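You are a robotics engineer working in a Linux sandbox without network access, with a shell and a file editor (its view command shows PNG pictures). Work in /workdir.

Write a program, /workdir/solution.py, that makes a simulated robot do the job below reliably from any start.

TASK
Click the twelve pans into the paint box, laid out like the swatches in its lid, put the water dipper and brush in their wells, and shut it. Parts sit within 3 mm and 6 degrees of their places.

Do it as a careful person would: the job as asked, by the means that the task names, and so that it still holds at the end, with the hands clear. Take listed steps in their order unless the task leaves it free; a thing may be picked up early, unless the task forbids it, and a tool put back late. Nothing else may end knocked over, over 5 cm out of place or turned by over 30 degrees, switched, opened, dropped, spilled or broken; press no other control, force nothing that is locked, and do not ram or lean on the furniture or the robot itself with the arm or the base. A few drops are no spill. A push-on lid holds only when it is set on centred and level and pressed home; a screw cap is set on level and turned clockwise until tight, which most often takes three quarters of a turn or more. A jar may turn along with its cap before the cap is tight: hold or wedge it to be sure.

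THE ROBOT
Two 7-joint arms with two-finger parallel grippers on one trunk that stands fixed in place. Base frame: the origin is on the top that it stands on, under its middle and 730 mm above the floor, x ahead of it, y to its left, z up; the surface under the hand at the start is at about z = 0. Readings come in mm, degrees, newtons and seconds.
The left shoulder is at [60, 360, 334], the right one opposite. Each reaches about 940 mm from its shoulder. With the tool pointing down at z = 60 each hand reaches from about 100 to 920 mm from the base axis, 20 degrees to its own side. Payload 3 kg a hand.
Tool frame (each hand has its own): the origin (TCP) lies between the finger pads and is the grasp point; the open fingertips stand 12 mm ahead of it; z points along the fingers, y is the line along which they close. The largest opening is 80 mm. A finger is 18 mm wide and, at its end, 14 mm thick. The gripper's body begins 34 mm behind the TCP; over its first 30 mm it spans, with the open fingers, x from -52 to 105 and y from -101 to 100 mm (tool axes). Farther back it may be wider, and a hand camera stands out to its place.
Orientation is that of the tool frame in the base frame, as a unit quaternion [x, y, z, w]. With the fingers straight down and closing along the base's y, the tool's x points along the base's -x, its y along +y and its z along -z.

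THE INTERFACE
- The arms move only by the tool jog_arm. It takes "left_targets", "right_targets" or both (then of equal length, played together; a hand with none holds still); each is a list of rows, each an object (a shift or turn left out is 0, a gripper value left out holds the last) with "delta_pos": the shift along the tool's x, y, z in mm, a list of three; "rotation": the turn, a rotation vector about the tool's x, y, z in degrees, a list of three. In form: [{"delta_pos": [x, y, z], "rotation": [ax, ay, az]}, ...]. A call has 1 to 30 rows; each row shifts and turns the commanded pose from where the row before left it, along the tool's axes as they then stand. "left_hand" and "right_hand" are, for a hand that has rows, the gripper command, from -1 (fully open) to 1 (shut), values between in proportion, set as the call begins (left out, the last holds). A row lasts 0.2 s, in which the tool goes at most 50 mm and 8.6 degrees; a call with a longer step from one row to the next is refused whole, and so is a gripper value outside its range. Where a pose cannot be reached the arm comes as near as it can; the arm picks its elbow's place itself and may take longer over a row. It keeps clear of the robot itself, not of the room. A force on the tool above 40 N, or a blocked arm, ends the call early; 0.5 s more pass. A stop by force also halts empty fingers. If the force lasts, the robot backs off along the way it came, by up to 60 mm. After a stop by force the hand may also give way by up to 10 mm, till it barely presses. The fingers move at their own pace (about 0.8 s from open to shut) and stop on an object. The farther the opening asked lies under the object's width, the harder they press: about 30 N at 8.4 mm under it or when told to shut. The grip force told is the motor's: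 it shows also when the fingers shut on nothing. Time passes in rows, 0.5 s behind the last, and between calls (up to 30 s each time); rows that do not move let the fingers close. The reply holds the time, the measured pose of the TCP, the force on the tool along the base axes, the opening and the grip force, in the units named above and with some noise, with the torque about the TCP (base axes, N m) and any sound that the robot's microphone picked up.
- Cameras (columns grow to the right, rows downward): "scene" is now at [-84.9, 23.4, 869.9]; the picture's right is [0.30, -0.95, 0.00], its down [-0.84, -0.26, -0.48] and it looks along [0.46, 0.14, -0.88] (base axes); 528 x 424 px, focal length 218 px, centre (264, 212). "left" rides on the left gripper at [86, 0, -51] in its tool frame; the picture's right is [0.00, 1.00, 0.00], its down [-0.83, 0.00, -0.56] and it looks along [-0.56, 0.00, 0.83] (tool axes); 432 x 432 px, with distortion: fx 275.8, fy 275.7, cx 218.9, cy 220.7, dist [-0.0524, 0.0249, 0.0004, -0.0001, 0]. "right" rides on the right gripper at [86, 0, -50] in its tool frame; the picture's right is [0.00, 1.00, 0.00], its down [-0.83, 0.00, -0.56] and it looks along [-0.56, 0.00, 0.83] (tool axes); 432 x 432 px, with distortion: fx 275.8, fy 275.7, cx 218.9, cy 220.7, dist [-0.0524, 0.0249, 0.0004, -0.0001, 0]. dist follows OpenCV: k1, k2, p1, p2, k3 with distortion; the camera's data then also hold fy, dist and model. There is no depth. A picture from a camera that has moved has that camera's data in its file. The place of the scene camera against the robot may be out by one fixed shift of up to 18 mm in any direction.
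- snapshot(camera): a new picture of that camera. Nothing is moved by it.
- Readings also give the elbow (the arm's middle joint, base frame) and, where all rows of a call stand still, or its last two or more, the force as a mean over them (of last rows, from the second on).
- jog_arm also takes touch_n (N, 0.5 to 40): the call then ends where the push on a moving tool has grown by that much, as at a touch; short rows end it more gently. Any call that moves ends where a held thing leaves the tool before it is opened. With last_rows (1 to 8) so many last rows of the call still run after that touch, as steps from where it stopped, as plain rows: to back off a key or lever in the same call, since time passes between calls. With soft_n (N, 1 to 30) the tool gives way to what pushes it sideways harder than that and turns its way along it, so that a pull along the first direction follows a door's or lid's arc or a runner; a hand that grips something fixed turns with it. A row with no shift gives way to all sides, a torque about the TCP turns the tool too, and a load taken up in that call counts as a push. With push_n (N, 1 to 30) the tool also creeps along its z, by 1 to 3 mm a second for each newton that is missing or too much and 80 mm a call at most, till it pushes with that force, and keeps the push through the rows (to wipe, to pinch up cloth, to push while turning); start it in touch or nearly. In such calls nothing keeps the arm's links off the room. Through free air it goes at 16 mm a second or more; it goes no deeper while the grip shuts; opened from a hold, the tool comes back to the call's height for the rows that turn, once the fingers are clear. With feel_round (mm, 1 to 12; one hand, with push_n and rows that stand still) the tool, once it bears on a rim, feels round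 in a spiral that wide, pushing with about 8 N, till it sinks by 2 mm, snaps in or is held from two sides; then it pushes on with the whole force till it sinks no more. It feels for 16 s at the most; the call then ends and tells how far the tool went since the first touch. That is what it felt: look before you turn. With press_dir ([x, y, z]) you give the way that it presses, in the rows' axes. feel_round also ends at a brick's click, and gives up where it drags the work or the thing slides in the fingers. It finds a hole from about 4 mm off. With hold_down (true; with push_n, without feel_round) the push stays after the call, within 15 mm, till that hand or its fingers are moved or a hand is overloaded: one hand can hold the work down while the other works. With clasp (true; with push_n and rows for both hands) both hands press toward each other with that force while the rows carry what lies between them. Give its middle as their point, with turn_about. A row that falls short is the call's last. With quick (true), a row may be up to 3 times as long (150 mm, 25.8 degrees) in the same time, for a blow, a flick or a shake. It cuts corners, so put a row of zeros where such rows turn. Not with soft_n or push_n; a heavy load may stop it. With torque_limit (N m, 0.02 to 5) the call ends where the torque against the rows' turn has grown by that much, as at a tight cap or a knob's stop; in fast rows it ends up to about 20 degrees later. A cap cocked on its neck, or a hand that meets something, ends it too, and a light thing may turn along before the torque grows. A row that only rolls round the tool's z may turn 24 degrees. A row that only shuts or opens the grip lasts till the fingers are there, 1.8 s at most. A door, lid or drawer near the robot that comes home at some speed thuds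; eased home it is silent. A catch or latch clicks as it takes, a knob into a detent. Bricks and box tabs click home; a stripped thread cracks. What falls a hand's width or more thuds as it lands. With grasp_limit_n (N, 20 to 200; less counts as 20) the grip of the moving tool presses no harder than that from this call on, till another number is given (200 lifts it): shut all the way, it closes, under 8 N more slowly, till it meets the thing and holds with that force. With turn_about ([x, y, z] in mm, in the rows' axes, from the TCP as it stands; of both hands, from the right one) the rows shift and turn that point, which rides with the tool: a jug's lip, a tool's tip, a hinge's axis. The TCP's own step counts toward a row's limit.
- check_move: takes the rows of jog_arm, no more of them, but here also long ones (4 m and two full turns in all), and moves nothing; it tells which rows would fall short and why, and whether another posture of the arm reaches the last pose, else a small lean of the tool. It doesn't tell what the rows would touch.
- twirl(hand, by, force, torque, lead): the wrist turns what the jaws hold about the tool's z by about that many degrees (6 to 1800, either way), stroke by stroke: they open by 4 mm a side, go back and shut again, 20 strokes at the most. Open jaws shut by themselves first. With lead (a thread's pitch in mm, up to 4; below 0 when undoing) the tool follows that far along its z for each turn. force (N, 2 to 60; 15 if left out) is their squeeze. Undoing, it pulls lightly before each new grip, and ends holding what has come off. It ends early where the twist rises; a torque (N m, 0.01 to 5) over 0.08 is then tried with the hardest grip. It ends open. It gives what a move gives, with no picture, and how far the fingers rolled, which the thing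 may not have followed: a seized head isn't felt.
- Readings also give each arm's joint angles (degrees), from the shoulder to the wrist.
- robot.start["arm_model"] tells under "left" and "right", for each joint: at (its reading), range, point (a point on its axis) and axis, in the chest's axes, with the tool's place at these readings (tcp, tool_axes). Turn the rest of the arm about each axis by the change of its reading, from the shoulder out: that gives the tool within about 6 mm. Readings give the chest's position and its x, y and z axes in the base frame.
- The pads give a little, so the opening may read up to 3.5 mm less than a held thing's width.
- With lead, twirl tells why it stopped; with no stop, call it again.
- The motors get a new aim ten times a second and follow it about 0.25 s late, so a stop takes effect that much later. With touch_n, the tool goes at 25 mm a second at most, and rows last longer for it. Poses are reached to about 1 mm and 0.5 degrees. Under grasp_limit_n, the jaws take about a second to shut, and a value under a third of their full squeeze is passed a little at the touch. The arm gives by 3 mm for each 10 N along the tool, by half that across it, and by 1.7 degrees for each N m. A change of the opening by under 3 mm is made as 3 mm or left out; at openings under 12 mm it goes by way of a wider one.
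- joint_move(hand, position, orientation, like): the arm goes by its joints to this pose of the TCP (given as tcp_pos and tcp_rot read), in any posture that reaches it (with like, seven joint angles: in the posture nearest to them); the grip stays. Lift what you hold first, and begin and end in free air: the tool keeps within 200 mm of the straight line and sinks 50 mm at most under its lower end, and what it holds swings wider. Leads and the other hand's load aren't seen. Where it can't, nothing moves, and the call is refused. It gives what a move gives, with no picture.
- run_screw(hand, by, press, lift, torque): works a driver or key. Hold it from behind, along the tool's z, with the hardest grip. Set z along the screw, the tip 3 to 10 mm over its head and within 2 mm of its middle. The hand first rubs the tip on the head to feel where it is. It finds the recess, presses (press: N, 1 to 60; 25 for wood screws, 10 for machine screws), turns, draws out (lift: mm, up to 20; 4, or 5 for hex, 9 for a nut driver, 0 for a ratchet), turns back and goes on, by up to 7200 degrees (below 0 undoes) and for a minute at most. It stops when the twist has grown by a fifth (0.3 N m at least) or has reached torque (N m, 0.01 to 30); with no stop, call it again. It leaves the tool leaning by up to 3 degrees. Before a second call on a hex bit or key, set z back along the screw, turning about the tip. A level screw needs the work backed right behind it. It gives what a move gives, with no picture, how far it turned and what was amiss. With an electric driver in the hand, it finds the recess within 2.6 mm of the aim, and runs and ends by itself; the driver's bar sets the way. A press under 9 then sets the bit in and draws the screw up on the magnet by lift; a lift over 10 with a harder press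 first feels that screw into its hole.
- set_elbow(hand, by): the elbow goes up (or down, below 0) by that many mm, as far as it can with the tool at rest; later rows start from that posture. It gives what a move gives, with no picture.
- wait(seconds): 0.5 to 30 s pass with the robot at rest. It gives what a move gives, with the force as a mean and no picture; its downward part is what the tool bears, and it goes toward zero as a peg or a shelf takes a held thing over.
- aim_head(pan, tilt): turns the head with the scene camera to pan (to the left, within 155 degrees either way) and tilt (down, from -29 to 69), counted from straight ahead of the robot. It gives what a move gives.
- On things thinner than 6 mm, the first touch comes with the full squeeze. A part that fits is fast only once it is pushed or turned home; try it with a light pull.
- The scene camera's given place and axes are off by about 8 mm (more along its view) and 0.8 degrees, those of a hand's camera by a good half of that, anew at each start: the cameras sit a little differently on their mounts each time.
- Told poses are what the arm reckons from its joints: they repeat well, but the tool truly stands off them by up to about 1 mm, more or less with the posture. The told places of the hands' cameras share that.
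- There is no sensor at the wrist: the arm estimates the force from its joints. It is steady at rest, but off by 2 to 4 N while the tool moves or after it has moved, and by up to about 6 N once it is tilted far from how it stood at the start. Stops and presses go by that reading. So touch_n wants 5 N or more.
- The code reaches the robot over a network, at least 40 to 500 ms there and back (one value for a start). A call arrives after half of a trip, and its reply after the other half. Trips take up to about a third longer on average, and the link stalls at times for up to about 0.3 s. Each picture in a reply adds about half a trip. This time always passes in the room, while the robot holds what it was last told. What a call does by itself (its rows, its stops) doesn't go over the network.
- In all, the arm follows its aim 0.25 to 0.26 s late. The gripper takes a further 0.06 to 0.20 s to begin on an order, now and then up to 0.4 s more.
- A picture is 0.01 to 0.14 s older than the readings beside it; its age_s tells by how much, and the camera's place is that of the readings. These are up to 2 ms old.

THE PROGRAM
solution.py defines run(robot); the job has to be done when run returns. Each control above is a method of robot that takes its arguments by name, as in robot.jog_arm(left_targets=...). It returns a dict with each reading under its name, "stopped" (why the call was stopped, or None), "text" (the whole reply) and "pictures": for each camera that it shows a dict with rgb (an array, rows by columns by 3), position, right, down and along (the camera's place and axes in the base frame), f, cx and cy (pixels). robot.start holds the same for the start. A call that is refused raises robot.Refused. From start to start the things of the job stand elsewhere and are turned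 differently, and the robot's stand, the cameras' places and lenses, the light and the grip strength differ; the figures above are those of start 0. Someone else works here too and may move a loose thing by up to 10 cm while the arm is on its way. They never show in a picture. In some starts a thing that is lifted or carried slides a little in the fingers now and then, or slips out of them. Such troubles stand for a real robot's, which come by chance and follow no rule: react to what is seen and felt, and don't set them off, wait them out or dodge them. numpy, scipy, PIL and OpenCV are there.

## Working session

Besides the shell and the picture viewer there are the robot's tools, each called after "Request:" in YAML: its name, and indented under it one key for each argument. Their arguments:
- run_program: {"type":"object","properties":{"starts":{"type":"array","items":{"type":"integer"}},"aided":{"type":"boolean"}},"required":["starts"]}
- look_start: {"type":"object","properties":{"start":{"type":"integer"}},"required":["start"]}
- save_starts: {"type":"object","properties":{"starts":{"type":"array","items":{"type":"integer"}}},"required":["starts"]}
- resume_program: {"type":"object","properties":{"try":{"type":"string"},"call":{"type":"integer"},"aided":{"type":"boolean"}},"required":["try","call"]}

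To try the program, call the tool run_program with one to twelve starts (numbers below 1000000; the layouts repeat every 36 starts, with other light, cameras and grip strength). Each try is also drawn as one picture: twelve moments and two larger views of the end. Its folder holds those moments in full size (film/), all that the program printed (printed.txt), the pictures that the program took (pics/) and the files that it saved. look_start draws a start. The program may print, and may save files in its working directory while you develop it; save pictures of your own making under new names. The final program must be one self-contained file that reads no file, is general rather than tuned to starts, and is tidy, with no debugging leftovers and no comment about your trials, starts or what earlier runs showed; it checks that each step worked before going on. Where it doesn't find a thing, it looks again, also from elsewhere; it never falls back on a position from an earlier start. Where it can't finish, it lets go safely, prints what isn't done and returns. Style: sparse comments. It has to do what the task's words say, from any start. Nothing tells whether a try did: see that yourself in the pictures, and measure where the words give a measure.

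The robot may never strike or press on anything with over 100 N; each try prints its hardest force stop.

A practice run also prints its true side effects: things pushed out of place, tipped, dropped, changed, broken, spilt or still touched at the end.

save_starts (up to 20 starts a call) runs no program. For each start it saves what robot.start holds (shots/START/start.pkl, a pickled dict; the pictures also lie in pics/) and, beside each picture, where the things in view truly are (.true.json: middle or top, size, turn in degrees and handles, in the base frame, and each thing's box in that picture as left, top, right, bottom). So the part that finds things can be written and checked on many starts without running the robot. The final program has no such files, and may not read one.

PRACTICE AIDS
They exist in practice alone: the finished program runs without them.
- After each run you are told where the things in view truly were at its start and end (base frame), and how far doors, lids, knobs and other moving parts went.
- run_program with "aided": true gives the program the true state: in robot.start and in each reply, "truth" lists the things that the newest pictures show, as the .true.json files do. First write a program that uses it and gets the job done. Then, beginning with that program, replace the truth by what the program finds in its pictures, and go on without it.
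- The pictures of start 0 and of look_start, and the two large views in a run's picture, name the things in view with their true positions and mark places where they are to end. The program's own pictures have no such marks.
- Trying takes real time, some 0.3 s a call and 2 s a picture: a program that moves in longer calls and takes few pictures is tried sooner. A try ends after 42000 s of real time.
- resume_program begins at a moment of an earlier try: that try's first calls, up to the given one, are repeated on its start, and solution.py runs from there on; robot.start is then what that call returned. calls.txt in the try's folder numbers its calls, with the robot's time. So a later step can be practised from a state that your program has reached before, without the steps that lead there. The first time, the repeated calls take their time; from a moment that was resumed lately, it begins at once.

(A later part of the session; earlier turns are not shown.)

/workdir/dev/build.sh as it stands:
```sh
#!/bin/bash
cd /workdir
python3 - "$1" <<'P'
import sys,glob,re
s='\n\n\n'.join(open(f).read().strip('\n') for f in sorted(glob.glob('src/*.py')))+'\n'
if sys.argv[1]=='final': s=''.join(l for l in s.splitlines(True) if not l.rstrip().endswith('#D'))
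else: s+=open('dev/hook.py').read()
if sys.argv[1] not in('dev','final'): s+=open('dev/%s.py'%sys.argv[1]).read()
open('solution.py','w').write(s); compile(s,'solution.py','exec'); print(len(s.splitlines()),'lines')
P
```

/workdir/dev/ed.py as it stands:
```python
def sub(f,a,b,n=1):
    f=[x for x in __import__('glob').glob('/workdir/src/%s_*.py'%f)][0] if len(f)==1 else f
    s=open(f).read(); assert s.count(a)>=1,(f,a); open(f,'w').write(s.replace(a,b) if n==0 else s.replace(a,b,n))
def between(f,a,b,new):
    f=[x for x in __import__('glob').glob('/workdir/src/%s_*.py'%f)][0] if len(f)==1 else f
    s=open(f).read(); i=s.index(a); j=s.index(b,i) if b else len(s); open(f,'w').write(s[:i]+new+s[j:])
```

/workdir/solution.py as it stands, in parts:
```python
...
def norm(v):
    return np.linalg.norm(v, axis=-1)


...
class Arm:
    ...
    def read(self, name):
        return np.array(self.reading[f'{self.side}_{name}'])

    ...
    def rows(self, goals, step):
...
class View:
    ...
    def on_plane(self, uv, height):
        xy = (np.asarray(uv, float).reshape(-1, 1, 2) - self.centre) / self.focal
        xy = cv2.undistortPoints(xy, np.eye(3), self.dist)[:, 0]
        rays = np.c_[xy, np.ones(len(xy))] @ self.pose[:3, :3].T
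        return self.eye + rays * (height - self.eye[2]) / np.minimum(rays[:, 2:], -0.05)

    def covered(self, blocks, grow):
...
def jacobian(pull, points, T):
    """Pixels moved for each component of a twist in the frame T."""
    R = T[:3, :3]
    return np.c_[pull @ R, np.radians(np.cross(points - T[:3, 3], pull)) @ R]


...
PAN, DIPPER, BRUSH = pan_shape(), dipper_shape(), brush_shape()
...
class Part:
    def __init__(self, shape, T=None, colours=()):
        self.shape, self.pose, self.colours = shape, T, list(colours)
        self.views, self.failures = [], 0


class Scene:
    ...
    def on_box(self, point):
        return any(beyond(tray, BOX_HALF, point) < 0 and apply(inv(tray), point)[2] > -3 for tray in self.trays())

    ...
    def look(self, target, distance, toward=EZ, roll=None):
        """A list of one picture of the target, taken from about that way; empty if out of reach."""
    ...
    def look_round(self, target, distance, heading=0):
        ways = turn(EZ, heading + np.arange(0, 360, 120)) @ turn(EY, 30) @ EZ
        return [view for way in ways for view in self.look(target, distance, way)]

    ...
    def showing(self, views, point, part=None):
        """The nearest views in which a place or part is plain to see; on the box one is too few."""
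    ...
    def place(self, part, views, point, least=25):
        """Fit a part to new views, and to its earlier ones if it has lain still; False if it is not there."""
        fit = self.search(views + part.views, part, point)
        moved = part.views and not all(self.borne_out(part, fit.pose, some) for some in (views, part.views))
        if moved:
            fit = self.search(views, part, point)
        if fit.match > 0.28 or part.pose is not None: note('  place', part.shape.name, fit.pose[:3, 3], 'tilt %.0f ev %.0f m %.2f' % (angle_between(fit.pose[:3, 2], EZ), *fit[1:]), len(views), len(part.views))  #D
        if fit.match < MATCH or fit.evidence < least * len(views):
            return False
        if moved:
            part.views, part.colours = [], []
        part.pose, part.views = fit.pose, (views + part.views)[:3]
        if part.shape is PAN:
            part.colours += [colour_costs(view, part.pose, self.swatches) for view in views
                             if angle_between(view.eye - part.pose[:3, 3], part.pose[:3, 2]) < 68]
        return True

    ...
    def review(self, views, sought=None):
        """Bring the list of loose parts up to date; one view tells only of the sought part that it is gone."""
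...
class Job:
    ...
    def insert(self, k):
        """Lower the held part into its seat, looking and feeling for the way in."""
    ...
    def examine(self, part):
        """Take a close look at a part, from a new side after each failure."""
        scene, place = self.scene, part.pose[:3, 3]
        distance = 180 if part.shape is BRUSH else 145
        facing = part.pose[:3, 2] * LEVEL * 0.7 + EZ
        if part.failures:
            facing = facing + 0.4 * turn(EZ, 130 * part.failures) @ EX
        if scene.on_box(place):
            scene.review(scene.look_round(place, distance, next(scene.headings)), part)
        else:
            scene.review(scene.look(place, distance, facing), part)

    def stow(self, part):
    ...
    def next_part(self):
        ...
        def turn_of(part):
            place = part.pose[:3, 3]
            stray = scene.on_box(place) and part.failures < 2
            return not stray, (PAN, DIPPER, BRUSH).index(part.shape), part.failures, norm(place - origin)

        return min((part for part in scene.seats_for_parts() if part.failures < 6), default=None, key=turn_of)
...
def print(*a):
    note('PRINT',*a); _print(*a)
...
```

```bash
cd /workdir && ls -la runs/020_start45 runs/020_start46; cat src/a_geometry.py; cat dev/rep.py; cat dev/ed.py; nproc; free -g
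```

```text
runs/020_start45:
total 1776
drwxr-xr-x  2 agent agent    4096 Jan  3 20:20 .
drwxr-xr-x 44 agent agent    4096 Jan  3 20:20 ..
-rw-r--r--  1 agent agent   14388 Jan  1  1970 calls.txt
-rw-r--r--  1 agent agent 1669073 Jan  1  1970 film.png
-rw-r--r--  1 agent agent   22085 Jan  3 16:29 notes.txt
-rw-r--r--  1 agent agent     177 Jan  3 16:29 printed.txt
-rw-r--r--  1 agent agent   94073 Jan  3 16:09 solution.py

runs/020_start46:
total 1728
drwxr-xr-x  2 agent agent    4096 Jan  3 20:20 .
drwxr-xr-x 44 agent agent    4096 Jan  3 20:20 ..
-rw-r--r--  1 agent agent   16313 Jan  1  1970 calls.txt
-rw-r--r--  1 agent agent 1617026 Jan  1  1970 film.png
-rw-r--r--  1 agent agent   25529 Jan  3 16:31 notes.txt
-rw-r--r--  1 agent agent     330 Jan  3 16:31 printed.txt
-rw-r--r--  1 agent agent   94073 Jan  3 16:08 solution.py
"""Fill the paint box like the swatches in its lid, stow the dipper and the brush, and shut it.

The left arm does the work, guided by its hand camera; the right one only fetches what lies
out of the left one's reach. Lengths are in mm, angles in degrees.
The box frame lies in the middle of the deck: x toward the dipper's well, y toward the hinge.
"""
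import collections
import contextlib
import heapq
import itertools

import cv2
import numpy as np
from scipy.optimize import linear_sum_assignment
from scipy.spatial.transform import Rotation

EX, EY, EZ = np.eye(3)
LEVEL = np.array([1.0, 1.0, 0.0])
DOWN = np.diag([-1.0, 1.0, -1.0])
TIP = 12.3

BOX_HALF = np.array([100.0, 67.5])
BOX_HEIGHT = 14.0
DECK_HALF = np.array([95.9, 63.5])
WELLS = [np.array([-78.0 + 23.5 * i, y]) for y in (44.0, -6.0) for i in range(6)]
WELL_HALF = np.array([10.1, 15.6])
WELL_DEPTH = 5.0
DIPPER_WELL, DIPPER_WELL_RADIUS = np.array([73.0, 22.0]), 17.55
GROOVE, GROOVE_HALF = np.array([0.0, -49.0]), np.array([76.8, 6.6])
HINGE_Y, LID_LENGTH, LID_DEPTH, LID_WALL, LID_OPEN = 68.5, 136.0, 16.5, 2.5, 150.0
LID_CAGE = 46.0
SWATCHES = np.array([(x, 93.5 if y > 0 else 46.5, -14.0) for x, y in WELLS])
BOARD_HALF, BOARD_HEIGHT = np.array([380.0, 165.0]), 8.0
AREA = np.array([(-20.0, -190.0), (970.0, 424.0)])


class Trouble(Exception):
    """A step did not work out."""


class Dropped(Trouble):
    """The held part left the fingers."""


# Geometry

def norm(v):
    return np.linalg.norm(v, axis=-1)


def unit(v):
    v = np.asarray(v, float)
    return v / np.maximum(norm(v), 1e-12)[..., None]


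def dot(a, b):
    return (a * b).sum(-1)


def angle_between(a, b):
    return np.degrees(np.arccos(np.clip(dot(unit(a), unit(b)), -1, 1)))


def turn(axis, degrees):
    vectors = np.asarray(degrees, float)[..., None] * unit(axis)
    return Rotation.from_rotvec(vectors, degrees=True).as_matrix()


def swing(a, b, share=1.0):
    """The shortest rotation from direction a to b, or a share of it."""
    return turn(np.cross(a, b), share * angle_between(a, b))


def rotvec(R):
    return Rotation.from_matrix(R).as_rotvec(degrees=True)


def pose(R=np.eye(3), p=(0.0, 0.0, 0.0)):
    R, p = np.asarray(R, float), np.asarray(p, float)
    T = np.zeros(np.broadcast_shapes(R.shape[:-2], p.shape[:-1]) + (4, 4))
    T[..., :3, :3], T[..., :3, 3], T[..., 3, 3] = R, p, 1.0
    return T


def twist(v):
    return pose(Rotation.from_rotvec(v[3:], degrees=True).as_matrix(), v[:3])


def untwist(T):
    return np.r_[T[:3, 3], rotvec(T[:3, :3])]


def inv(T):
    return np.linalg.inv(T)


def apply(T, points):
    return np.asarray(points, float) @ T[:3, :3].T + T[:3, 3]


def shifted(T, by):
    return pose(T[..., :3, :3], T[..., :3, 3] + by)


def backed(T, by):
    return shifted(T, -by * T[..., :3, 2])


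def grid(*axes):
    return np.array(list(itertools.product(*axes)), float)


def block(low, high, T=np.eye(4)):
    """An oriented box as five rows: three axes, centre, half sizes."""
    low, high = np.array(low, float), np.array(high, float)
    return np.vstack([T[:3, :3].T, apply(T, (low + high) / 2), np.abs(high - low) / 2])


def placed(blocks, T):
    """Blocks (n, 5, 3) carried to poses (..., 4, 4), as (..., n, 5, 3)."""
    blocks = np.asarray(blocks)
    out = blocks @ np.swapaxes(T[..., None, :3, :3], -1, -2)
    out[..., 3, :] += T[..., None, :3, 3]
    out[..., 4, :] = blocks[..., 4, :]
    return out


def beyond(frame, half, point):
    """How far a point lies outside a rectangle in the frame's plane."""
    return (np.abs(apply(inv(frame), point)[:2]) - half).max()


def corners(b):
    return b[3] + (grid((-1, 1), (-1, 1), (-1, 1)) * b[4]) @ b[:3]


def distance_to(points, blocks):
    """Distances (..., n) from points to blocks."""
    local = np.einsum('...nk,njk->...nj', points[..., None, :] - blocks[:, 3], blocks[:, :3])
    return norm(np.maximum(np.abs(local) - blocks[:, 4], 0))


def clearance(bodies, obstacles, far=30.0):
    """The least gap, by separating axes, between each body (n, k, 5, 3) and the obstacles."""
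    rough = distance_to(bodies[:, :, 3], obstacles) - norm(bodies[:, :, 4])[..., None]
    n, k, m = np.nonzero(rough < far)
    a, b = bodies[n, k], obstacles[m]
    crossed = np.cross(a[:, :3, None], b[:, None, :3]).reshape(-1, 9, 3) + 1e-6 * EZ
    axes = np.concatenate([a[:, :3], b[:, :3], unit(crossed)], axis=1)
    gap = np.abs(dot(axes, (a[:, 3] - b[:, 3])[:, None]))
    for side in (a, b):
        gap -= dot(np.abs(axes @ np.swapaxes(side[:, :3], 1, 2)), side[:, None, 4])
    least = np.full(len(bodies), far)
    np.minimum.at(least, n, gap.max(1))
    return least


def hidden(eye, points, blocks, margin=0.0):
    """Whether the blocks stand between the eye and each point."""
    if len(blocks) == 0:
        return np.zeros(points.shape[:-1], bool)
    blocks = np.asarray(blocks)
    start = np.einsum('nk,njk->nj', eye - blocks[:, 3], blocks[:, :3])
    way = np.einsum('...k,njk->...nj', points - eye, blocks[:, :3]) + 1e-9
    reach = (blocks[:, 4] + margin) / np.abs(way)
    enter, leave = (-start / way - reach).max(-1), (-start / way + reach).min(-1)
    return ((enter < leave) & (enter < 1) & (leave > 0)).any(-1)


def finger_blocks(opening):
    pieces = ((9.0, 0.0, 14.0, -5.0, TIP), (10.0, 0.0, 21.0, -17.0, -5.0),
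              (10.5, 6.0, 27.0, -36.0, -17.0))
    return np.array([block((-x, s * (opening / 2 + y0), z0), (x, s * (opening / 2 + y1), z1))
                     for s in (-1, 1) for x, y0, y1, z0, z1 in pieces])


HAND = np.array([
    block((-23, -104, -135), (23, 104, -32.5)),
    block((-54, -20, -84), (0, 20, -40)),
    block((68, -18, -76), (108, 18, -36)),
    block((20, -10, -94), (70, 10, -54)),
    block((-46, -46, -290), (46, 46, -98)),
    block((-24, 40, -158), (24, 104, -108))])

MAST = np.array([
    *(block((-50, -21, 0), (50, 21, 58), pose(turn(EZ, a))) for a in range(0, 180, 45)),
    block((-110, -24, 58), (77, 24, 108)),
    block((-90, -20, 108), (18, 20, 900))])
FOOT = np.array([
    block((-95, -90, 0), (135, 90, 30)),
    block((-60, -65, 30), (100, 65, 260)),
    block((-60, -40, 30), (125, 40, 260))])
PARKED_SHOULDER = block((2, -130, 275), (118, 130, 700))
ROBOT_FEET = np.concatenate([MAST] + [placed(FOOT, pose(p=y * EY)) for y in (360, -360)])


def hand_blocks(opening):
    return np.concatenate([finger_blocks(opening), HAND])


def lid_frame(box, angle):
    """x as in the box, y from the hinge to the latch, z out of the lid's inside."""
    return box @ pose(turn(EX, 180 - angle), (0, HINGE_Y, 0))


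def base_block(box):
    return block((*-BOX_HALF, -BOX_HEIGHT), (*BOX_HALF, 0), box)


def lid_blocks(box, angle):
    x, y, z, wall = BOX_HALF[0], LID_LENGTH, -LID_DEPTH, LID_WALL
    pieces = (((-x, 0, z), (x, y, z + wall)),
              ((-x, 0, z), (x, wall, 0)), ((-x, y - wall, z), (x, y + 4, 0)),
              ((-x, 0, z), (wall - x, y, 0)), ((x - wall, 0, z), (x, y, 0)))
    return [block(low, high, lid_frame(box, angle)) for low, high in pieces]
"""summary of runs: events worth a look"""
import sys,re,glob,numpy as np
for pat in sys.argv[1:]:
  for d in sorted(glob.glob(f'/workdir/runs/{pat}*')):
    try: N=open(d+'/notes.txt').read().split('\n')
    except OSError: continue
    print('==',d.split('/')[-1])
    seated=[]; tr=[]; touch=[]; pf=[]; snaps=0; dbt=[]
    for l in N:
        if re.search(r'PRINT|DRAW|DRAG|FAULT|REFUSED|no look|BLOCK|grasp right|regain|tray|thud|stopped.*force|blocked',l): print('  ',l[:130])
        m=re.search(r'seated (\d+) \[(.*?)\] \[(.*?)\]',l)
        if m:
            o=np.array(m[2].split(),float); e=np.array(m[3].split(),float); k=int(m[1])
            if e[0]<32 or e[1]<0.3 or np.linalg.norm(o[:3])>(0.85 if k<12 else 1.5 if k==12 else 2.3) or np.linalg.norm(o[3:])>4: print('  ',l[:130])
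        m=re.search(r'track box.*\] (\S+)$',l)
        if m: tr.append(float(m[1]))
        m=re.search(r'STOW pan \S+ (\S+)',l)
        if m and float(m[1])>0: print('  ',l[:130])
        m=re.search(r'press \[(.*?)\]',l)
        if m: pf.append(np.linalg.norm(np.array(m[1].split(),float)))
        if 'call' in l and 'snap' in l: snaps+=1
    print('   out of reach',sum('out of reach' in l for l in N),end='')
    print('   min track %.2f, max press %.0f, snaps %d, set downs %d'%(min(tr or [0]),max(pf or [0]),snaps,sum('set down' in l for l in N)))
def sub(f,a,b,n=1):
    f=[x for x in __import__('glob').glob('/workdir/src/%s_*.py'%f)][0] if len(f)==1 else f
    s=open(f).read(); assert s.count(a)>=1,(f,a); open(f,'w').write(s.replace(a,b) if n==0 else s.replace(a,b,n))
def between(f,a,b,new):
    f=[x for x in __import__('glob').glob('/workdir/src/%s_*.py'%f)][0] if len(f)==1 else f
    s=open(f).read(); i=s.index(a); j=s.index(b,i) if b else len(s); open(f,'w').write(s[:i]+new+s[j:])
2
               total        used        free      shared  buff/cache   available
Mem:               3           0           3           0           0           3
Swap:              0           0           0
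```

```bash
cd /workdir && cat src/c_vision.py
```

```text
# Pictures

def sample(image, uv, interpolation=cv2.INTER_LINEAR):
    flat = uv.reshape(len(uv), -1, 2).astype(np.float32)
    out = cv2.remap(image, flat, None, interpolation, borderMode=cv2.BORDER_REPLICATE)
    return out.reshape(uv.shape[:-1] + image.shape[2:])


def told_pose(picture):
    axes = np.array([picture['right'], picture['down'], picture['along']]).T
    return pose(Rotation.from_matrix(axes).as_matrix(), picture['position'])


class Camera:
    """The left hand's camera, with the correction to where it is said to sit."""

    def __init__(self, robot, arm):
        self.robot, self.arm = robot, arm
        self.correction = np.eye(4)
        self.mounts = [inv(arm.tool) @ told_pose(robot.start['pictures']['left'])]

    @property
    def mount(self):
        mean = np.mean(self.mounts, axis=0)
        return pose(Rotation.from_matrix(mean[:3, :3]).as_matrix(), mean[:3, 3]) @ self.correction

    def shoot(self):
        self.arm.take_reply(self.robot.wait(seconds=0.5))
        picture = self.robot.snapshot(camera='left')['pictures']['left']
        self.mounts.append(inv(self.arm.tool) @ told_pose(picture))
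        return View(picture, self, self.arm.opening, self.arm.load)


class View:
    def __init__(self, picture, camera, opening, load):
        self.told, self.opening, self.load = told_pose(picture), opening, load
        self.focal = np.array([picture['f'], picture.get('fy', picture['f'])])
        self.centre = np.array([picture['cx'], picture['cy']])
        self.dist = np.array(picture.get('dist', np.zeros(5)), float)
        self.rgb = cv2.GaussianBlur(picture['rgb'].astype(np.float32), (0, 0), 0.5)
        self.size = np.array(self.rgb.shape[1::-1])
        self.grey = self.rgb @ np.float32([0.3, 0.6, 0.1])
        self.white = self.rgb.min(2)
        r, g, b = np.moveaxis(self.rgb, 2, 0)
        self.red = np.clip((r - g - 0.8 * np.abs(g - b)) / (r + g + b + 30), 0, 0.25) * 400
        self.place(camera)

    def place(self, camera):
        self.pose = self.told @ camera.correction
        self.eye = self.pose[:3, 3]
        self.tool = self.pose @ inv(camera.mount)
        self.free = ~self.covered(placed(finger_blocks(self.opening), self.tool), 4)

    def local(self, points):
        return (points - self.eye) @ self.pose[:3, :3]

    def project(self, points):
        c = self.local(np.asarray(points, float))
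        x, y = np.moveaxis(np.clip(c[..., :2] / np.maximum(c[..., 2:], 1.0), -3, 3), -1, 0)
        k1, k2, p1, p2, k3 = self.dist
        r2 = np.minimum(x * x + y * y, 1.6)
        gain = 1 + r2 * (k1 + r2 * (k2 + r2 * k3))
        return np.stack([x * gain + 2 * p1 * x * y + p2 * (r2 + 2 * x * x),
                         y * gain + 2 * p2 * x * y + p1 * (r2 + 2 * y * y)], -1) * self.focal + self.centre

    def on_plane(self, uv, height):
        xy = (np.asarray(uv, float).reshape(-1, 1, 2) - self.centre) / self.focal
        xy = cv2.undistortPoints(xy, np.eye(3), self.dist)[:, 0]
        rays = np.c_[xy, np.ones(len(xy))] @ self.pose[:3, :3].T
        return self.eye + rays * (height - self.eye[2]) / np.minimum(rays[:, 2:], -0.05)

    def covered(self, blocks, grow):
        mask = np.zeros(self.grey.shape, np.uint8)
        for b in blocks:
            ends = corners(b)
            points = np.linspace(ends[:, None], ends[None], 7).reshape(-1, 3)
            points = points[self.local(points)[:, 2] > 15]
            if len(points) > 2:
                cv2.fillConvexPoly(mask, cv2.convexHull(np.round(self.project(points)).astype(np.int32)), 1)
        return cv2.dilate(mask, np.ones((2 * grow + 1,) * 2, np.uint8)) > 0

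    def inside(self, uv, border=3):
        return ((uv > border) & (uv < self.size - 1 - border)).all(-1)

    def shows(self, uv, border=3):
        u, v = np.moveaxis(np.clip(np.round(uv).astype(int), 0, self.size - 1), -1, 0)
        return self.inside(uv, border) & self.free[v, u]

    def across(self, points, tangents, normals):
        """Edge points in the picture, with directions along the edge and toward its normal."""
        uv = self.project(points)
        along = unit(self.project(points + 0.3 * tangents) - uv)
        out = along[..., ::-1] * (1, -1)
        side = dot(self.project(points + 0.3 * normals) - uv, out)
        return uv, along, out * np.where(side < 0, -1, 1)[..., None]

    def pull(self, points, out):
        """Pixels moved along `out` for each mm that the points move."""
        c = self.local(points)
        scaled = out * self.focal / c[:, 2:]
        return np.c_[scaled, -dot(scaled, c[:, :2]) / c[:, 2]] @ self.pose[:3, :3].T


def steps(image, uv, along, out, offsets, width=1.0):
    """The rise of the image across each edge point, at each offset from it."""
    line = uv[:, None] + offsets[..., None] * out[:, None]
    spread = line[:, :, None] + np.arange(-2.0, 2.1)[:, None] * along[:, None, None]
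    half = out[:, None, None] * width / 2
    return (sample(image, spread + half, cv2.INTER_CUBIC) - sample(image, spread - half, cv2.INTER_CUBIC)).mean(2)


def peaks(response, offsets):
    """Place and height of each row's peak; height 0 where it lies at the row's end."""
    k = response.argmax(1)
    inner = np.clip(k, 1, len(offsets) - 2)
    a, b, c = (response[np.arange(len(k)), inner + d] for d in (-1, 0, 1))
    fine = np.clip(0.5 * (a - c) / np.minimum(a - 2 * b + c, -1e-6), -1, 1)
    return offsets[inner] + fine * (offsets[1] - offsets[0]), np.where(k == inner, b, 0)


def search_offsets(span):
    return np.linspace(-span, span, 2 * int(min(3 * span, span + 8)) + 1)


def jacobian(pull, points, T):
    """Pixels moved for each component of a twist in the frame T."""
    R = T[:3, :3]
    return np.c_[pull @ R, np.radians(np.cross(points - T[:3, 3], pull)) @ R]


def robust_step(J, misses, scale, prior_weights, prior_misses):
    x = np.zeros(J.shape[1])
    for shrink in (3.0, 2.0, 1.0, 1.0):
        weighted = J / (1 + ((misses - J @ x) / (scale * shrink)) ** 2)[:, None]
        x = np.linalg.solve(weighted.T @ J + np.diag(prior_weights),
                            weighted.T @ misses + prior_weights * prior_misses)
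    return x


def plan_view(views, channel, height, low, high, cell, occluders=()):
    """The mean of a channel on a level plane, and where it was seen; rows are x, columns y."""
    x, y = np.meshgrid(*(np.arange(a, b, cell) for a, b in zip(low, high)), indexing='ij')
    points = np.stack([x, y, np.full(x.shape, height)], -1)
    total, count = np.zeros(x.shape), np.zeros(x.shape)
    for view in views:
        uv = view.project(points)
        seen = view.shows(uv)
        seen[seen] = ~hidden(view.eye, points[seen], occluders, 2.0)
        weight = seen / (1 + (norm(points[..., :2] - view.eye[:2]) / 150) ** 2)
        total += weight * sample(channel(view), uv)
        count += weight
    return (total / np.maximum(count, 1e-6)).astype(np.float32), count > 0


def best_frames(image, half, bands, yaws, low, cell):
    """For each yaw, the best (score, x, y, yaw) of a rectangle's outline with weighted bands."""
    n = int((norm(half) + 16) / cell)
    padded = np.pad(image, n)
    x, y = np.mgrid[-n:n + 1, -n:n + 1] * cell
    found = []
    for yaw in yaws:
        c, s = np.cos(np.radians(yaw)), np.sin(np.radians(yaw))
        beyond = np.maximum(np.abs(c * x + s * y) - half[0], np.abs(c * y - s * x) - half[1])
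        kernel = np.zeros(x.shape, np.float32)
        for start, end, weight in bands:
            band = np.clip(np.minimum(beyond - start, end - beyond) / cell + 0.5, 0, 1)
            kernel += weight * band / band.sum()
        _, score, _, (j, i) = cv2.minMaxLoc(cv2.matchTemplate(padded, kernel, cv2.TM_CCORR))
        found.append((score, low[0] + i * cell, low[1] + j * cell, yaw))
    return sorted(found, reverse=True)


def find_board(views):
    def green(view):
        return np.clip((view.rgb[..., 1] - view.rgb[..., 0]) / (view.grey + 10) * 12, -1, 1)

    low, cell = (-60, -280), 2.0
    image, _ = plan_view(views, green, BOARD_HEIGHT, low, (1080, 480), cell)
    bands = ((-10, 0, 1.0), (0, 10, -1.0))
    _, x, y, yaw = best_frames(image, BOARD_HALF, bands, np.arange(-12, 12.1, 1.0), low, cell)[0]
    return pose(turn(EZ, yaw), (x, y, BOARD_HEIGHT))


# The box

def outline(centre, half, step=4.0):
    """Points and outward normals round a rectangle on the deck."""
    rows = []
    for k, sign in itertools.product((0, 1), (-1, 1)):
        out, along = sign * np.eye(3)[k], np.eye(3)[1 - k]
        reach = half[1 - k] - 2.5
        for t in np.linspace(-reach, reach, int(2 * reach / step) + 2):
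            rows.append([np.r_[centre, 0] + out * half[k] + along * t, out])
    return np.array(rows)


RING = turn(EZ, np.arange(0, 360, 10)) @ EX
RIM_EDGES = outline((0, 0), DECK_HALF)
WELL_EDGES = np.concatenate(
    [outline(well, WELL_HALF) for well in WELLS] + [outline(GROOVE, GROOVE_HALF)]
    + [np.stack([np.r_[DIPPER_WELL, 0] + DIPPER_WELL_RADIUS * RING, RING], 1)])
PAINT_EDGES = [outline(well, (8.35, 13.85)) + [7.4 * EZ, 0 * EZ] for well in WELLS]


def box_edges(view, box, span, filled=()):
    """Measure the edges of the deck and of its pans: points, pulls, misses, and which are the rim's."""
    inner = [WELL_EDGES] + [paint for k, paint in enumerate(PAINT_EDGES) if k in filled]
    edges = RIM_EDGES if span > 5 else np.concatenate([RIM_EDGES] + inner)
    rim, paint = np.arange(len(edges)) < len(RIM_EDGES), edges[:, 0, 2] > 0
    points, normals = apply(box, edges[:, 0]), edges[:, 1] @ box[:3, :3].T
    uv, along, out = view.across(points, np.cross(box[:3, 2], normals), normals)
    occluders = contents(box, filled) + ([] if view.load is None else list(placed([view.load], view.tool)))
    use = view.shows(uv) & (rim | (dot(view.eye - points, normals) > 0))
    use &= ~hidden(view.eye, points + 2.5 * paint[:, None] * EZ, occluders, 1.5)
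    if not use.any():
        return np.zeros((0, 3)), np.zeros((0, 3)), np.zeros(0), rim[use]
    offsets = search_offsets(span)
    if span > 5:
        response = steps(view.red, uv[use], along[use], out[use], offsets, 3.0)
        response *= steps(view.grey, uv[use], along[use], out[use], offsets, 3.0) < -5
    else:
        response = steps(view.grey, uv[use], along[use], out[use], offsets)
        response[rim[use]] *= -1
    miss, strength = peaks(response, offsets)
    trust = np.where(paint[use], 0.35, 1.0)
    return (points[use], view.pull(points[use], out[use]) * trust[:, None],
            np.where(strength > 4, miss * trust, np.nan), rim[use])


def fit_box(views, box, spans, filled=(), tilt_weight=0.3):
    """Refine the box's pose; also tell the share of its rim and of its wells that matches."""
    guess = box
    for span in spans:
        J, misses = [], []
        for view in views:
            points, pull, miss, _ = box_edges(view, box, span, filled)
            J.append(jacobian(pull, points, box)[np.isfinite(miss)])
            misses.append(miss[np.isfinite(miss)])
        weights = np.array([0.01, 0.01, 0.3 * tilt_weight, tilt_weight, tilt_weight, 0.01]) * span
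        box = box @ twist(robust_step(np.concatenate(J), np.concatenate(misses), span / 5,
                                      weights, untwist(inv(box) @ guess)))
    measured = [box_edges(view, box, 3.0, filled) for view in views]
    hit = np.concatenate([np.abs(np.nan_to_num(m[2], nan=9)) < 0.9 for m in measured])
    rim = np.concatenate([m[3] for m in measured])
    return box, min((hit[part].sum() + 2) / (part.sum() + 8) for part in (rim, ~rim))


def find_box(views, filled=()):
    """Search the views for the box: (pose, match)."""
    low, cell = (60, -200), 2.0
    image, _ = plan_view(views, lambda view: view.red, 20.0, low, (950, 460), cell)
    bands = ((-5, 1, 1.0), (-14, -6, -1.0), (3, 9, -0.3))
    best, tried = (None, 0.0), []
    for _, x, y, yaw in best_frames(image, BOX_HALF, bands, np.arange(0, 180, 3.0), low, cell):
        if any(np.hypot(x - a, y - b) < 25 and abs((yaw - c + 90) % 180 - 90) < 8 for a, b, c in tried):
            continue
        tried.append((x, y, yaw))
        boxes = pose(turn(EZ, [yaw, yaw + 180]), (x, y, 20.0))
        rim = apply(boxes[0], RIM_EDGES[:, 0])
        shown = [view.shows(view.project(rim)).mean() for view in views]
        for box, i in itertools.product(boxes, np.argsort(shown)[-3:]):
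            if shown[i] > 0.4:
                best = max(best, fit_box([views[i]], box, (12, 8, 6, 3, 2, 2), filled), key=lambda f: f[1])
        if len(tried) == 4:
            break
    return best


def calibrate(camera, views, box):
    """Fit the box and the camera's seat on the hand together."""
    for span in (14, 10, 6, 4, 3, 2, 2, 1.5):
        J, misses = [], []
        for i, view in enumerate(views):
            points, pull, miss, _ = box_edges(view, box, span)
            seat = -jacobian(pull, points, view.pose)
            own = np.zeros((len(points), len(views), 6))
            own[:, i] = seat
            J.append(np.c_[jacobian(pull, points, box), seat, own.reshape(len(points), 6 * len(views))][np.isfinite(miss)])
            misses.append(miss[np.isfinite(miss)])
        weights = np.r_[np.full(12, 0.01), np.tile([10, 10, 10, 300, 300, 300], len(views))]
        x = robust_step(np.concatenate(J), np.concatenate(misses), span / 5, weights, 0)
        box, camera.correction = box @ twist(x[:6]), camera.correction @ twist(x[6:12])
        for view in views:
            view.place(camera)
    return box
```

```bash
cd /workdir && cat src/d_parts.py; grep -h "place dipper\|place water" runs/020_*/notes.txt | head -100
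```

```text
# The parts

OUTLINE, CREASE, RIM, PAINT = range(4)
# evidence grows with the length of edge that is borne out; match is the share on the worst side
Fit = collections.namedtuple('Fit', 'pose evidence match')


class Shape:
    """A part's bounds and edges; each edge is (start, end, face normal, face normal, kind)."""

    def __init__(self, name, half, edges, attitudes):
        self.name, self.half, self.attitudes = name, np.array(half), attitudes
        rows, kinds = [], []
        for start, end, first, second, kind in edges:
            n = int(np.ceil(norm(end - start) / 4))
            rows += [(start + (end - start) * (i + 0.5) / n, (end - start) / n, first, second)
                     for i in range(n)]
            kinds += [kind] * n
        self.points, self.spans, self.first, self.second = np.swapaxes(rows, 0, 1)
        self.kinds = np.array(kinds)

    def block(self, T, grow=0.0):
        return block(-self.half - grow, self.half + grow, T)

    def depth(self, R):
        """How far the part reaches below its centre."""
        return np.abs(R[..., 2, :]) @ self.half

    def edges(self, T, eye):
        """Points, spans, outward directions and how plainly each edge should show."""
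        Rt, p = np.swapaxes(T[..., :3, :3], -1, -2), T[..., None, :3, 3]
        sight = unit((eye - p) @ T[..., :3, :3] - self.points)
        a, b = dot(sight, self.first), dot(sight, self.second)
        crease = (self.kinds == CREASE) & (a > 0.15) & (b > 0.15)
        weight = np.where(self.kinds == PAINT, a > 0.25, (a * b < 0) + 0.5 * crease)
        outward = self.second + self.first * (self.kinds != PAINT)[:, None]
        return self.points @ Rt + p, self.spans @ Rt, outward @ Rt, weight


def attitudes(yaws, *leans):
    return np.concatenate([turn(EZ, yaws) @ turn(axis, lean) for axis, lean in leans])


def pan_shape(shaded=False):
    """In the hand's shade only the side that faces the camera is brighter than the paint."""
    x, y, top, foot, edges = 9.5, 15.0, 5.9, -5.7, []
    for out, reach, side in ((EX, x, y), (-EX, x, y), (EY, y, x), (-EY, y, x)):
        along = np.cross(EZ, out)
        for inset, z, face, kind in ((0, top, EZ, OUTLINE if shaded else RIM), (0, foot, -EZ, CREASE),
                                     (1.15, top, out if shaded else EZ, PAINT)):
            middle, half = out * (reach - inset) + z * EZ, along * (side - 1 - inset)
            edges.append((middle - half, middle + half, face, out, kind))
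        corner = out * reach + along * side
        edges.append((corner - 5 * EZ, corner + 5 * EZ, out, along, CREASE))
    leans = [(EY, a) for a in (20, 38, 56, 74, 90)] + [(EX, a) for a in (18, 35, 90)]
    leans += [(EY + s * k * EX, a) for s in (-1, 1) for k, a in ((1, 24), (0.4, 35), (0.2, 55))]
    level = attitudes(np.arange(0, 180, 7.5), (EY, 0), (EY, 180))
    return Shape('pan', (x, y, 6.5), edges,
                 np.concatenate([level, attitudes(np.arange(0, 360, 10.0), *leans)]))


def turned_edges(axis, across, sides, profile, rings):
    """Edges of a body of revolution: profile is (from, radius, to, radius), a ring (at, radius, face, kind)."""
    spokes = turn(axis, np.arange(sides + 1) * 360 / sides) @ across
    facets = unit(spokes[:-1] + spokes[1:])
    edges = []
    for i, (spoke, facet) in enumerate(zip(spokes, facets)):
        for a, ra, b, rb in profile:
            slope = axis * (ra - rb) / (b - a)
            edges.append((a * axis + ra * spoke, b * axis + rb * spoke,
                          unit(facet + slope), unit(facets[i - 1] + slope), OUTLINE))
        for at, r, face, kind in rings:
            edges.append((at * axis + r * spoke, at * axis + r * spokes[i + 1],
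                          face * axis if face else facet, facet, kind))
    return edges


def dipper_shape():
    rings = ((8.5, 17.0, 1, CREASE), (8.5, 15.6, 1, PAINT), (-7.5, 17.0, -1, CREASE))
    leans = attitudes(np.arange(0, 360, 20.0), (EY, 20), (EY, 90))
    return Shape('dipper', (17.0, 17.0, 8.5), turned_edges(EZ, EX, 24, [(-7, 17, 8, 17)], rings),
                 np.concatenate([attitudes([0.0], (EY, 0), (EY, 180)), leans]))


def brush_shape():
    profile = ((-75, 2.7, -61, 6), (-61, 6, 20, 6), (20, 6, 29, 4.5),
               (53.5, 3.2, 60, 4.1), (60, 4.1, 67, 2.9), (67, 2.9, 75, 0.3))
    rings = ((-75, 2.7, -1, CREASE), (29, 4.4, 0, CREASE), (53.5, 3.2, 0, CREASE))
    return Shape('brush', (75.0, 6.35, 5.5), turned_edges(EX, EY, 12, profile, rings),
                 attitudes(np.arange(0, 360, 1.5), (EY, 0)))


PAN, DIPPER, BRUSH = pan_shape(), dipper_shape(), brush_shape()
HELD_PAN = pan_shape(shaded=True)
HANDLE = grid(np.linspace(-58, 18, 20), (-2, 2), [4])
PAINT_PATCH = grid(np.linspace(-5, 5, 5), np.linspace(-10, 10, 9), [6.5])


def rate(view, shape, poses, shifts, occluders):
    """How well the picture's edges bear out each pose at each shift."""
    centre = poses[:, :3, 3].mean(0)
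    frame, distance = swing(EZ, view.eye - centre), norm(view.eye - centre)

    def flat(points):
        c = (points - view.eye) @ frame
        return c[..., :2] * -distance / c[..., 2:]

    points, spans, outward, weight = shape.edges(poses, view.eye)
    at, moved = flat(points), np.round(flat(centre + shifts)).astype(int)
    n = int(np.abs(at).max() + np.abs(moved).max()) + 3
    cells = centre + np.moveaxis(np.mgrid[-n:n + 1, -n:n + 1], 0, -1) @ frame[:, :2].T
    uv = view.project(cells)
    patch = sample(cv2.GaussianBlur(view.rgb, (0, 0), 0.4 * view.focal[0] / distance), uv)
    seen = view.shows(uv) & ~hidden(view.eye, cells + 12 * frame[:, 2], occluders)
    level = 0.045 * (cv2.blur(patch.mean(2), (9, 9)) + 30)
    gx, gy = np.gradient(np.dstack([patch, patch.min(2)]) / level[..., None], axis=(0, 1))
    maps = np.zeros((2, 16) + seen.shape, np.float32)
    for k, (c, s, _) in enumerate(turn(EZ, np.arange(16) * 22.5) @ EX):
        rise, skew = np.float32(c) * gx + np.float32(s) * gy, np.float32(c) * gy - np.float32(s) * gx
        for m, g in enumerate((0.6 * (norm(rise[..., :3]) - 1.5 * norm(skew[..., :3])),
                               rise[..., 3] - 1.5 * np.abs(skew[..., 3]))):
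            g = np.maximum(g, 0) / (np.maximum(g, 0) + 1)
            maps[m, k] = seen * (0.3 * g + 0.7 * cv2.dilate(g, np.ones((3, 3))) - 0.35)
    span = flat(points + spans) - at
    normal = span[..., ::-1] * (1, -1)
    normal *= np.sign(dot(normal, flat(points + outward) - at))[..., None]
    sector = np.round(np.arctan2(normal[..., 1], normal[..., 0]) * 8 / np.pi).astype(int) % 16
    cell = np.round(at).astype(int) + n
    index = np.ravel_multi_index((1 * (shape.kinds == PAINT), sector, cell[..., 0], cell[..., 1]), maps.shape)
    values = maps.ravel()[index[..., None] + moved @ (2 * n + 1, 1)]
    return (np.float32(weight * norm(span))[:, None] @ values)[:, 0]


def part_edges(view, shape, T, reach, occluders):
    """Measure a part's edges: points, pulls, misses in pixels, strengths and lengths."""
    points, spans, outward, weight = shape.edges(T, view.eye)
    uv, along, out = view.across(points, unit(spans), outward)
    length = weight * norm(np.cross(spans, unit(points - view.eye)))
    use = (length > 0.3) & view.shows(uv) & ~hidden(view.eye, points, occluders)
    span = max(reach * view.focal[0] / norm(view.eye - T[:3, 3]), 1.7)
    offsets, kinds = search_offsets(span), shape.kinds[:, None]
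    change = 0.6 * norm(steps(view.rgb, uv, along, out, offsets))
    rise = steps(view.white, uv, along, out, offsets)
    response = np.where(kinds == PAINT, rise, change * ((kinds != RIM) | (rise < 0)))
    miss, strength = peaks(response * (1 - 0.3 * (offsets / span) ** 2), offsets)
    strength = (np.maximum(strength, 0) / (0.035 * (sample(view.grey, uv) + 30))) ** 2
    return [a[use] for a in (points, view.pull(points, out), miss, strength / (strength + 1), length)]


def fit_part(views, shape, guess, sigmas, occluders=(), axes=np.eye(3), reaches=(2.5, 1.6, 1.0, 1.0)):
    """Refine a part's pose, which may stray from the guess by the sigmas along and about the axes."""
    frame = start = pose(axes, guess[:3, 3])
    for i, reach in enumerate(reaches):
        T = frame @ inv(start) @ guess
        points, pull, miss, strength, length = (
            np.concatenate(a) for a in zip(*(part_edges(v, shape, T, reach, occluders) for v in views)))
        if i < len(reaches) - 1:
            weight = strength * np.sqrt(length / 4)
            J = jacobian(pull, points, frame) * weight[:, None]
            frame = frame @ twist(robust_step(J, miss * weight, 0.5 * reach, np.array(sigmas, float) ** -2,
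                                              untwist(inv(frame) @ start)))
    merit = strength / (1 + (miss / norm(pull) / 0.8) ** 4)
    sides = length * np.maximum(RING[::3] @ unit(pull).T, 0) ** 2
    return Fit(T, dot(length, merit - 0.35), ((sides @ merit + 1) / (sides.sum(1) + 5)).min())


def search_part(views, shape, poses, shifts, sigmas, occluders=(), axes=np.eye(3)):
    """The best fit that grows out of the best rated poses."""
    scores = sum(rate(view, shape, poses, shifts, occluders) for view in views)
    best, fits = scores.max(1), []
    for _ in range(6):
        k = best.argmax()
        if fits and best[k] < 0.5 * scores.max():
            break
        guess = shifted(poses[k], shifts[scores[k].argmax()])
        fits.append(fit_part(views, shape, guess, sigmas, occluders, axes))
        best[(np.abs(poses - poses[k]).max((1, 2)) < 0.2)] = -np.inf
    return max(fits, key=lambda fit: fit.evidence)


def saliency(view):
    """How much each pixel stands out, in hue or by its brightness, from all the ground around it."""
    logs = np.log(view.rgb + 12)
    r, g, b = np.moveaxis(logs, 2, 0)
    features = np.dstack([r - g, b - (r + g) / 2, logs.mean(2) - 4.7])
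    shrink = min(view.eye[2] / 800, 0.5)
    small = cv2.resize(features, None, fx=shrink, fy=shrink, interpolation=cv2.INTER_AREA)
    ground = cv2.medianBlur(np.clip(small * 100 + 128, 0, 255).astype(np.uint8), 25)
    least = np.inf
    for dx, dy in grid((-13, 0, 13), (-13, 0, 13)):
        near = cv2.warpAffine(ground, np.array([[1, 0, dx], [0, 1, dy]]) / shrink, tuple(view.size),
                              borderMode=cv2.BORDER_REPLICATE)
        odd = features - (near.astype(np.float32) - 128) / 100
        least = np.minimum(least, norm(odd[..., :2]) + 0.5 * np.maximum(odd[..., 2] - 0.15, 0))
    return np.clip((least - 0.05) / 0.15, 0, 1)


def find_spots(views, occluders):
    """Places where something small lies, the plainest first."""
    (low, high), cell = AREA, 2.0
    image, _ = plan_view(views, saliency, 13.0, low, high, cell, occluders)
    image = cv2.GaussianBlur(image, (0, 0), 3.5) - cv2.GaussianBlur(image, (0, 0), 12)
    tops = np.argwhere((image == cv2.dilate(image, np.ones((13, 13)))) & (image > 0.08))
    return sorted(((image[i, j], np.array([i, j]) * cell + low) for i, j in tops), key=lambda s: -s[0])


def blueness(view):
    return np.clip((view.rgb[..., 2] - view.rgb[..., :2].max(2)) / (view.grey + 10) * 8, 0, 1)


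def find_handle(views, height, occluders):
    """Where the brush's middle may lie, judging by its blue handle."""
    image, _ = plan_view(views, blueness, height, AREA[0], AREA[1], 2.0, occluders)
    bands = ((-5, 0, 1.0), (4, 9, -1.0))
    _, x, y, yaw = best_frames(image, np.array([50.0, 5.0]), bands, np.arange(0, 180, 4.0), AREA[0], 2.0)[0]
    return [(x, y, height) + turn(EZ, yaw) @ EX * ahead for ahead in (23, -23)]


def read_swatches(view, box):
    """Each swatch's linear colour as a share of the paper's brightness; None unless all are plain."""
    def colours(centres, half):
        patch = grid(*(np.linspace(-h, h, 5) for h in half), [0])
        uv = view.project(apply(lid_frame(box, LID_OPEN), centres[:, None] + patch))
        rgb = sample(view.rgb, uv)
        return (np.median(rgb, 1) / 255) ** 2.2, view.shows(uv).all() and rgb.std(1).max() < 22

    paint, plain = colours(SWATCHES, (5, 9))
    paper, _ = colours(SWATCHES * (1, 0, 1) + SWATCHES.mean(0) * EY, (6, 3))
    swatches = paint / paper.mean(1, keepdims=True)
    return swatches if plain and swatches.min(1).max() < 0.7 else None


def colour_costs(view, T, swatches):
    """How badly each swatch explains a pan's paint, allowing for shade and glare."""
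    paint = np.median(sample(view.rgb, view.project(apply(T, PAINT_PATCH))), 0)
    edge = PAN.kinds == PAINT
    rim = PAN.points[edge, None] + np.linspace(0, 1.4, 5)[:, None] * PAN.second[edge, None]
    white = (np.median(sample(view.grey, view.project(apply(T, rim))).max(1)) / 255) ** 2.2
    white *= np.exp(norm(view.eye - T[:3, 3]) / 1000)
    light, glare = grid(np.linspace(-1, 1, 41), np.linspace(0, 0.8, 25) ** 2).T
    linear = white * (np.exp(light)[:, None] * swatches[:, None] + glare[:, None])
    miss = norm(255 * np.minimum(linear, 1) ** (1 / 2.2) - paint) / (3 + 0.025 * paint.max())
    return np.sqrt((miss ** 2 + (light / 0.3) ** 2 + glare / 0.04).min(1))


[48]   place dipper [187.21 -37.47  16.45] tilt 0 ev 50 m 0.48 1 0
[123]   place dipper [513.62 171.54  25.1 ] tilt 90 ev 23 m 0.34 1 0
[398]   place dipper [187.77 -37.41  16.33] tilt 0 ev 115 m 0.55 1 1
[608]   place dipper [188.07 -37.49  16.42] tilt 0 ev 211 m 0.60 1 2
[49]   place dipper [223.51 -19.67  16.27] tilt 0 ev 102 m 0.46 2 0
[49]   place dipper [932.4  -50.43  17.01] tilt 90 ev 25 m 0.31 1 0
[49]   place dipper [973.86 -59.32  17.01] tilt 90 ev 11 m 0.29 1 0
[199]   place dipper [418.02 317.06  16.97] tilt 90 ev 16 m 0.28 1 0
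[276]   place dipper [223.7  -19.73  16.51] tilt 0 ev 200 m 0.57 1 2
[485]   place dipper [223.8  -19.75  16.63] tilt 0 ev 277 m 0.58 1 3
[577]   place dipper [223.92 -19.81  16.65] tilt 0 ev 340 m 0.66 1 3
[50]   place dipper [136.18 -16.86  16.46] tilt 0 ev 47 m 0.49 1 0
[114]   place dipper [136.79 -16.78  16.26] tilt 0 ev 78 m 0.46 1 1
[576]   place dipper [137.03 -16.85  16.6 ] tilt 0 ev 200 m 0.58 1 2
[49]   place dipper [304.51 -20.8   16.07] tilt 0 ev 75 m 0.45 2 0
[564]   place dipper [304.68 -20.72  15.98] tilt 0 ev 115 m 0.48 1 2
[589]   place dipper [304.57 -20.9   16.17] tilt 0 ev 149 m 0.48 1 3
[740]   place dipper [304.93 -20.79  16.54] tilt 0 ev 224 m 0.56 1 3
[50]   place dipper [108.75  50.63  16.24] tilt 0 ev 148 m 0.52 2 0
[111]   place dipper [699.17 196.44  17.02] tilt 90 ev 21 m 0.31 1 0
[637]   place dipper [109.1   50.44  16.52] tilt 0 ev 249 m 0.63 1 2
[656]   place dipper [163.89  39.71  16.54] tilt 0 ev 107 m 0.68 1 0
[659]   place dipper [163.94  39.71  16.76] tilt 0 ev 217 m 0.74 1 1
[49]   place dipper [191.78   9.16  16.68] tilt 0 ev 184 m 0.65 3 0
[389]   place dipper [768.02 234.99  16.97] tilt 90 ev 30 m 0.43 1 0
[596]   place dipper [762.35 235.95  17.07] tilt 90 ev 44 m 0.43 1 1
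[610]   place dipper [192.11   9.09  16.93] tilt 0 ev 302 m 0.72 1 3
[49]   place dipper [178.24  49.44  16.65] tilt 0 ev 206 m 0.63 3 0
[113]   place dipper [581.54 176.3   17.02] tilt 90 ev 34 m 0.28 1 0
[244]   place dipper [561.74 270.66  16.96] tilt 90 ev 40 m 0.44 1 0
[244]   place dipper [526.74 274.76  16.99] tilt 90 ev 28 m 0.41 1 0
[244]   place dipper [562.71 226.08  17.01] tilt 90 ev 38 m 0.45 1 0
[252]   place dipper [526.04 282.67  17.04] tilt 90 ev 24 m 0.16 1 1
[252]   place dipper [560.31 218.11  16.98] tilt 90 ev 9 m 0.12 1 1
[402]   place dipper [178.8   49.32  16.7 ] tilt 0 ev 274 m 0.59 1 3
[420]   place dipper [178.82  49.23  16.65] tilt 0 ev 309 m 0.60 1 3
[459]   place dipper [971.47  68.88  17.06] tilt 90 ev 21 m 0.35 1 0
[659]   place dipper [178.77  49.12  16.5 ] tilt 0 ev 433 m 0.62 3 3
[659]   place dipper [559.16 274.65  16.95] tilt 90 ev -13 m 0.13 3 1
[659]   place dipper [526.77 279.2   17.01] tilt 90 ev 29 m 0.36 1 1
[659]   place dipper [559.11 220.35  17.18] tilt 90 ev -24 m 0.17 2 1
[707]   place dipper [531.32 284.44  17.01] tilt 90 ev 41 m 0.45 1 1
[722]   place dipper [179.03  49.14  16.56] tilt 0 ev 304 m 0.61 1 3
[50]   place dipper [250.88  14.15  16.43] tilt 0 ev 131 m 0.41 2 0
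[273]   place dipper [418.17 314.43  17.06] tilt 90 ev 15 m 0.33 1 0
[397]   place dipper [876.04 326.75  17.  ] tilt 90 ev 38 m 0.41 1 0
[400]   place dipper [876.66 335.    17.  ] tilt 90 ev 34 m 0.11 1 1
[443]   place dipper [251.17  14.04  16.32] tilt 0 ev 212 m 0.46 1 2
[480]   place dipper [455.56  89.43  25.68] tilt 0 ev 64 m 0.39 1 0
[506]   place dipper [454.14  81.12  46.88] tilt 90 ev -22 m 0.12 3 1
[590]   place dipper [251.53  14.15  16.86] tilt 0 ev 265 m 0.53 1 3
[630]   place dipper [251.65  14.23  16.93] tilt 0 ev 320 m 0.59 1 3
```

```bash
cd /workdir && cp -r src /workdir/dev/src_run020 && python3 - <<'P'
import sys; sys.path.insert(0,'dev')
from ed import *
sub('e',"        self.views, self.failures = [], 0\n","        self.views, self.evidence, self.failures = [], np.inf, 0\n")
sub('e',"        part.pose, part.views = fit.pose, (views + part.views)[:3]\n","        part.pose, part.evidence, part.views = fit.pose, fit.evidence, (views + part.views)[:3]\n")
sub('f',"""            return not stray, (PAN, DIPPER, BRUSH).index(part.shape), part.failures, norm(place - origin)
""","""            rank = norm(place - origin) if part.shape is PAN else -part.evidence
            return not stray, (PAN, DIPPER, BRUSH).index(part.shape), part.failures, rank
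""")
sub('f',"""        if scene.on_box(place):
            scene.review(scene.look_round(place, distance, next(scene.headings)), part)
        else:
            scene.review(scene.look(place, distance, facing), part)
""","""        views = [] if scene.on_box(place) else scene.look(place, distance, facing)
        if not scene.showing(views, place, part):
            views += scene.look_round(place, distance, next(scene.headings))
        scene.review(views, part)
""")
between('c',"    def on_plane(self, uv, height):","    def covered(","")
sub('c',"""            J.append(np.c_[jacobian(pull, points, box), seat, own.reshape(len(points), 6 * len(views))][np.isfinite(miss)])
""","""            rows = np.c_[jacobian(pull, points, box), seat, own.reshape(len(points), 6 * len(views))]
            J.append(rows[np.isfinite(miss)])
""")
P
grep -n on_plane src/*.py dev/*.py | head; dev/build.sh final; awk 'length>115{print FILENAME": "FNR": "length}' solution.py; dev/build.sh dev
```

```text
1896 lines
solution.py: 1750: 116
1954 lines
```

```bash
cd /workdir && cat > dev/lint.py <<'P'
import ast,re,sys,collections,builtins,symtable
s=open('/workdir/solution.py').read(); t=ast.parse(s)
loads=collections.Counter(); attrs=collections.Counter()
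for n in ast.walk(t):
    if isinstance(n,ast.Name) and isinstance(n.ctx,ast.Load): loads[n.id]+=1
    if isinstance(n,ast.Attribute) and isinstance(n.ctx,ast.Load): attrs[n.attr]+=1
top=set()
for n in t.body:
    if isinstance(n,(ast.FunctionDef,ast.ClassDef)): top.add(n.name)
    elif isinstance(n,ast.Assign):
        for x in ast.walk(n):
            if isinstance(x,ast.Name) and isinstance(x.ctx,ast.Store) and x.id[0].isupper(): top.add(x.id)
    elif isinstance(n,(ast.Import,ast.ImportFrom)):
        for a in n.names: top.add(a.asname or a.name)
print('unused top:',[x for x in top if not loads[x]])
for c in t.body:
    if isinstance(c,ast.ClassDef):
        for f in c.body:
            if isinstance(f,ast.FunctionDef) and not attrs[f.name] and not f.name.startswith('__'): print('unused method',c.name,f.name)
for n in ast.walk(t):
    if isinstance(n,ast.Attribute) and isinstance(n.ctx,ast.Store) and not attrs[n.attr]: print('attr never read',n.attr,n.lineno)
    if isinstance(n,ast.FunctionDef):
        st={x.id for x in ast.walk(n) if isinstance(x,ast.Name) and isinstance(x.ctx,ast.Store)}|{a.arg for a in n.args.args}
        ld={x.id for x in ast.walk(n) if isinstance(x,ast.Name) and isinstance(x.ctx,ast.Load)}
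        u=[x for x in st-ld if x not in('_','self')]
        if u: print('unused local',n.name,u)
def walk(tb):
    for sy in tb.get_symbols():
        if sy.is_global() and sy.is_referenced() and sy.get_name() not in top and not hasattr(builtins,sy.get_name()): print('undefined',sy.get_name(),tb.get_name())
    for c in tb.get_children(): walk(c)
walk(symtable.symtable(s,'s','exec'))
print('longest',max(map(len,s.splitlines())))
P
dev/build.sh final; python3 dev/lint.py; sed -n 1750p solution.py; dev/build.sh dev
```

```text
1896 lines
unused top: ['run']
undefined y top
undefined i top
undefined x top
undefined well top
undefined shape top
undefined xy top
longest 116
            if other is not part and distance_to(place, bounds[None]) < 45 and self.hand.effort(other) < 2 * DETOUR:
1954 lines
```

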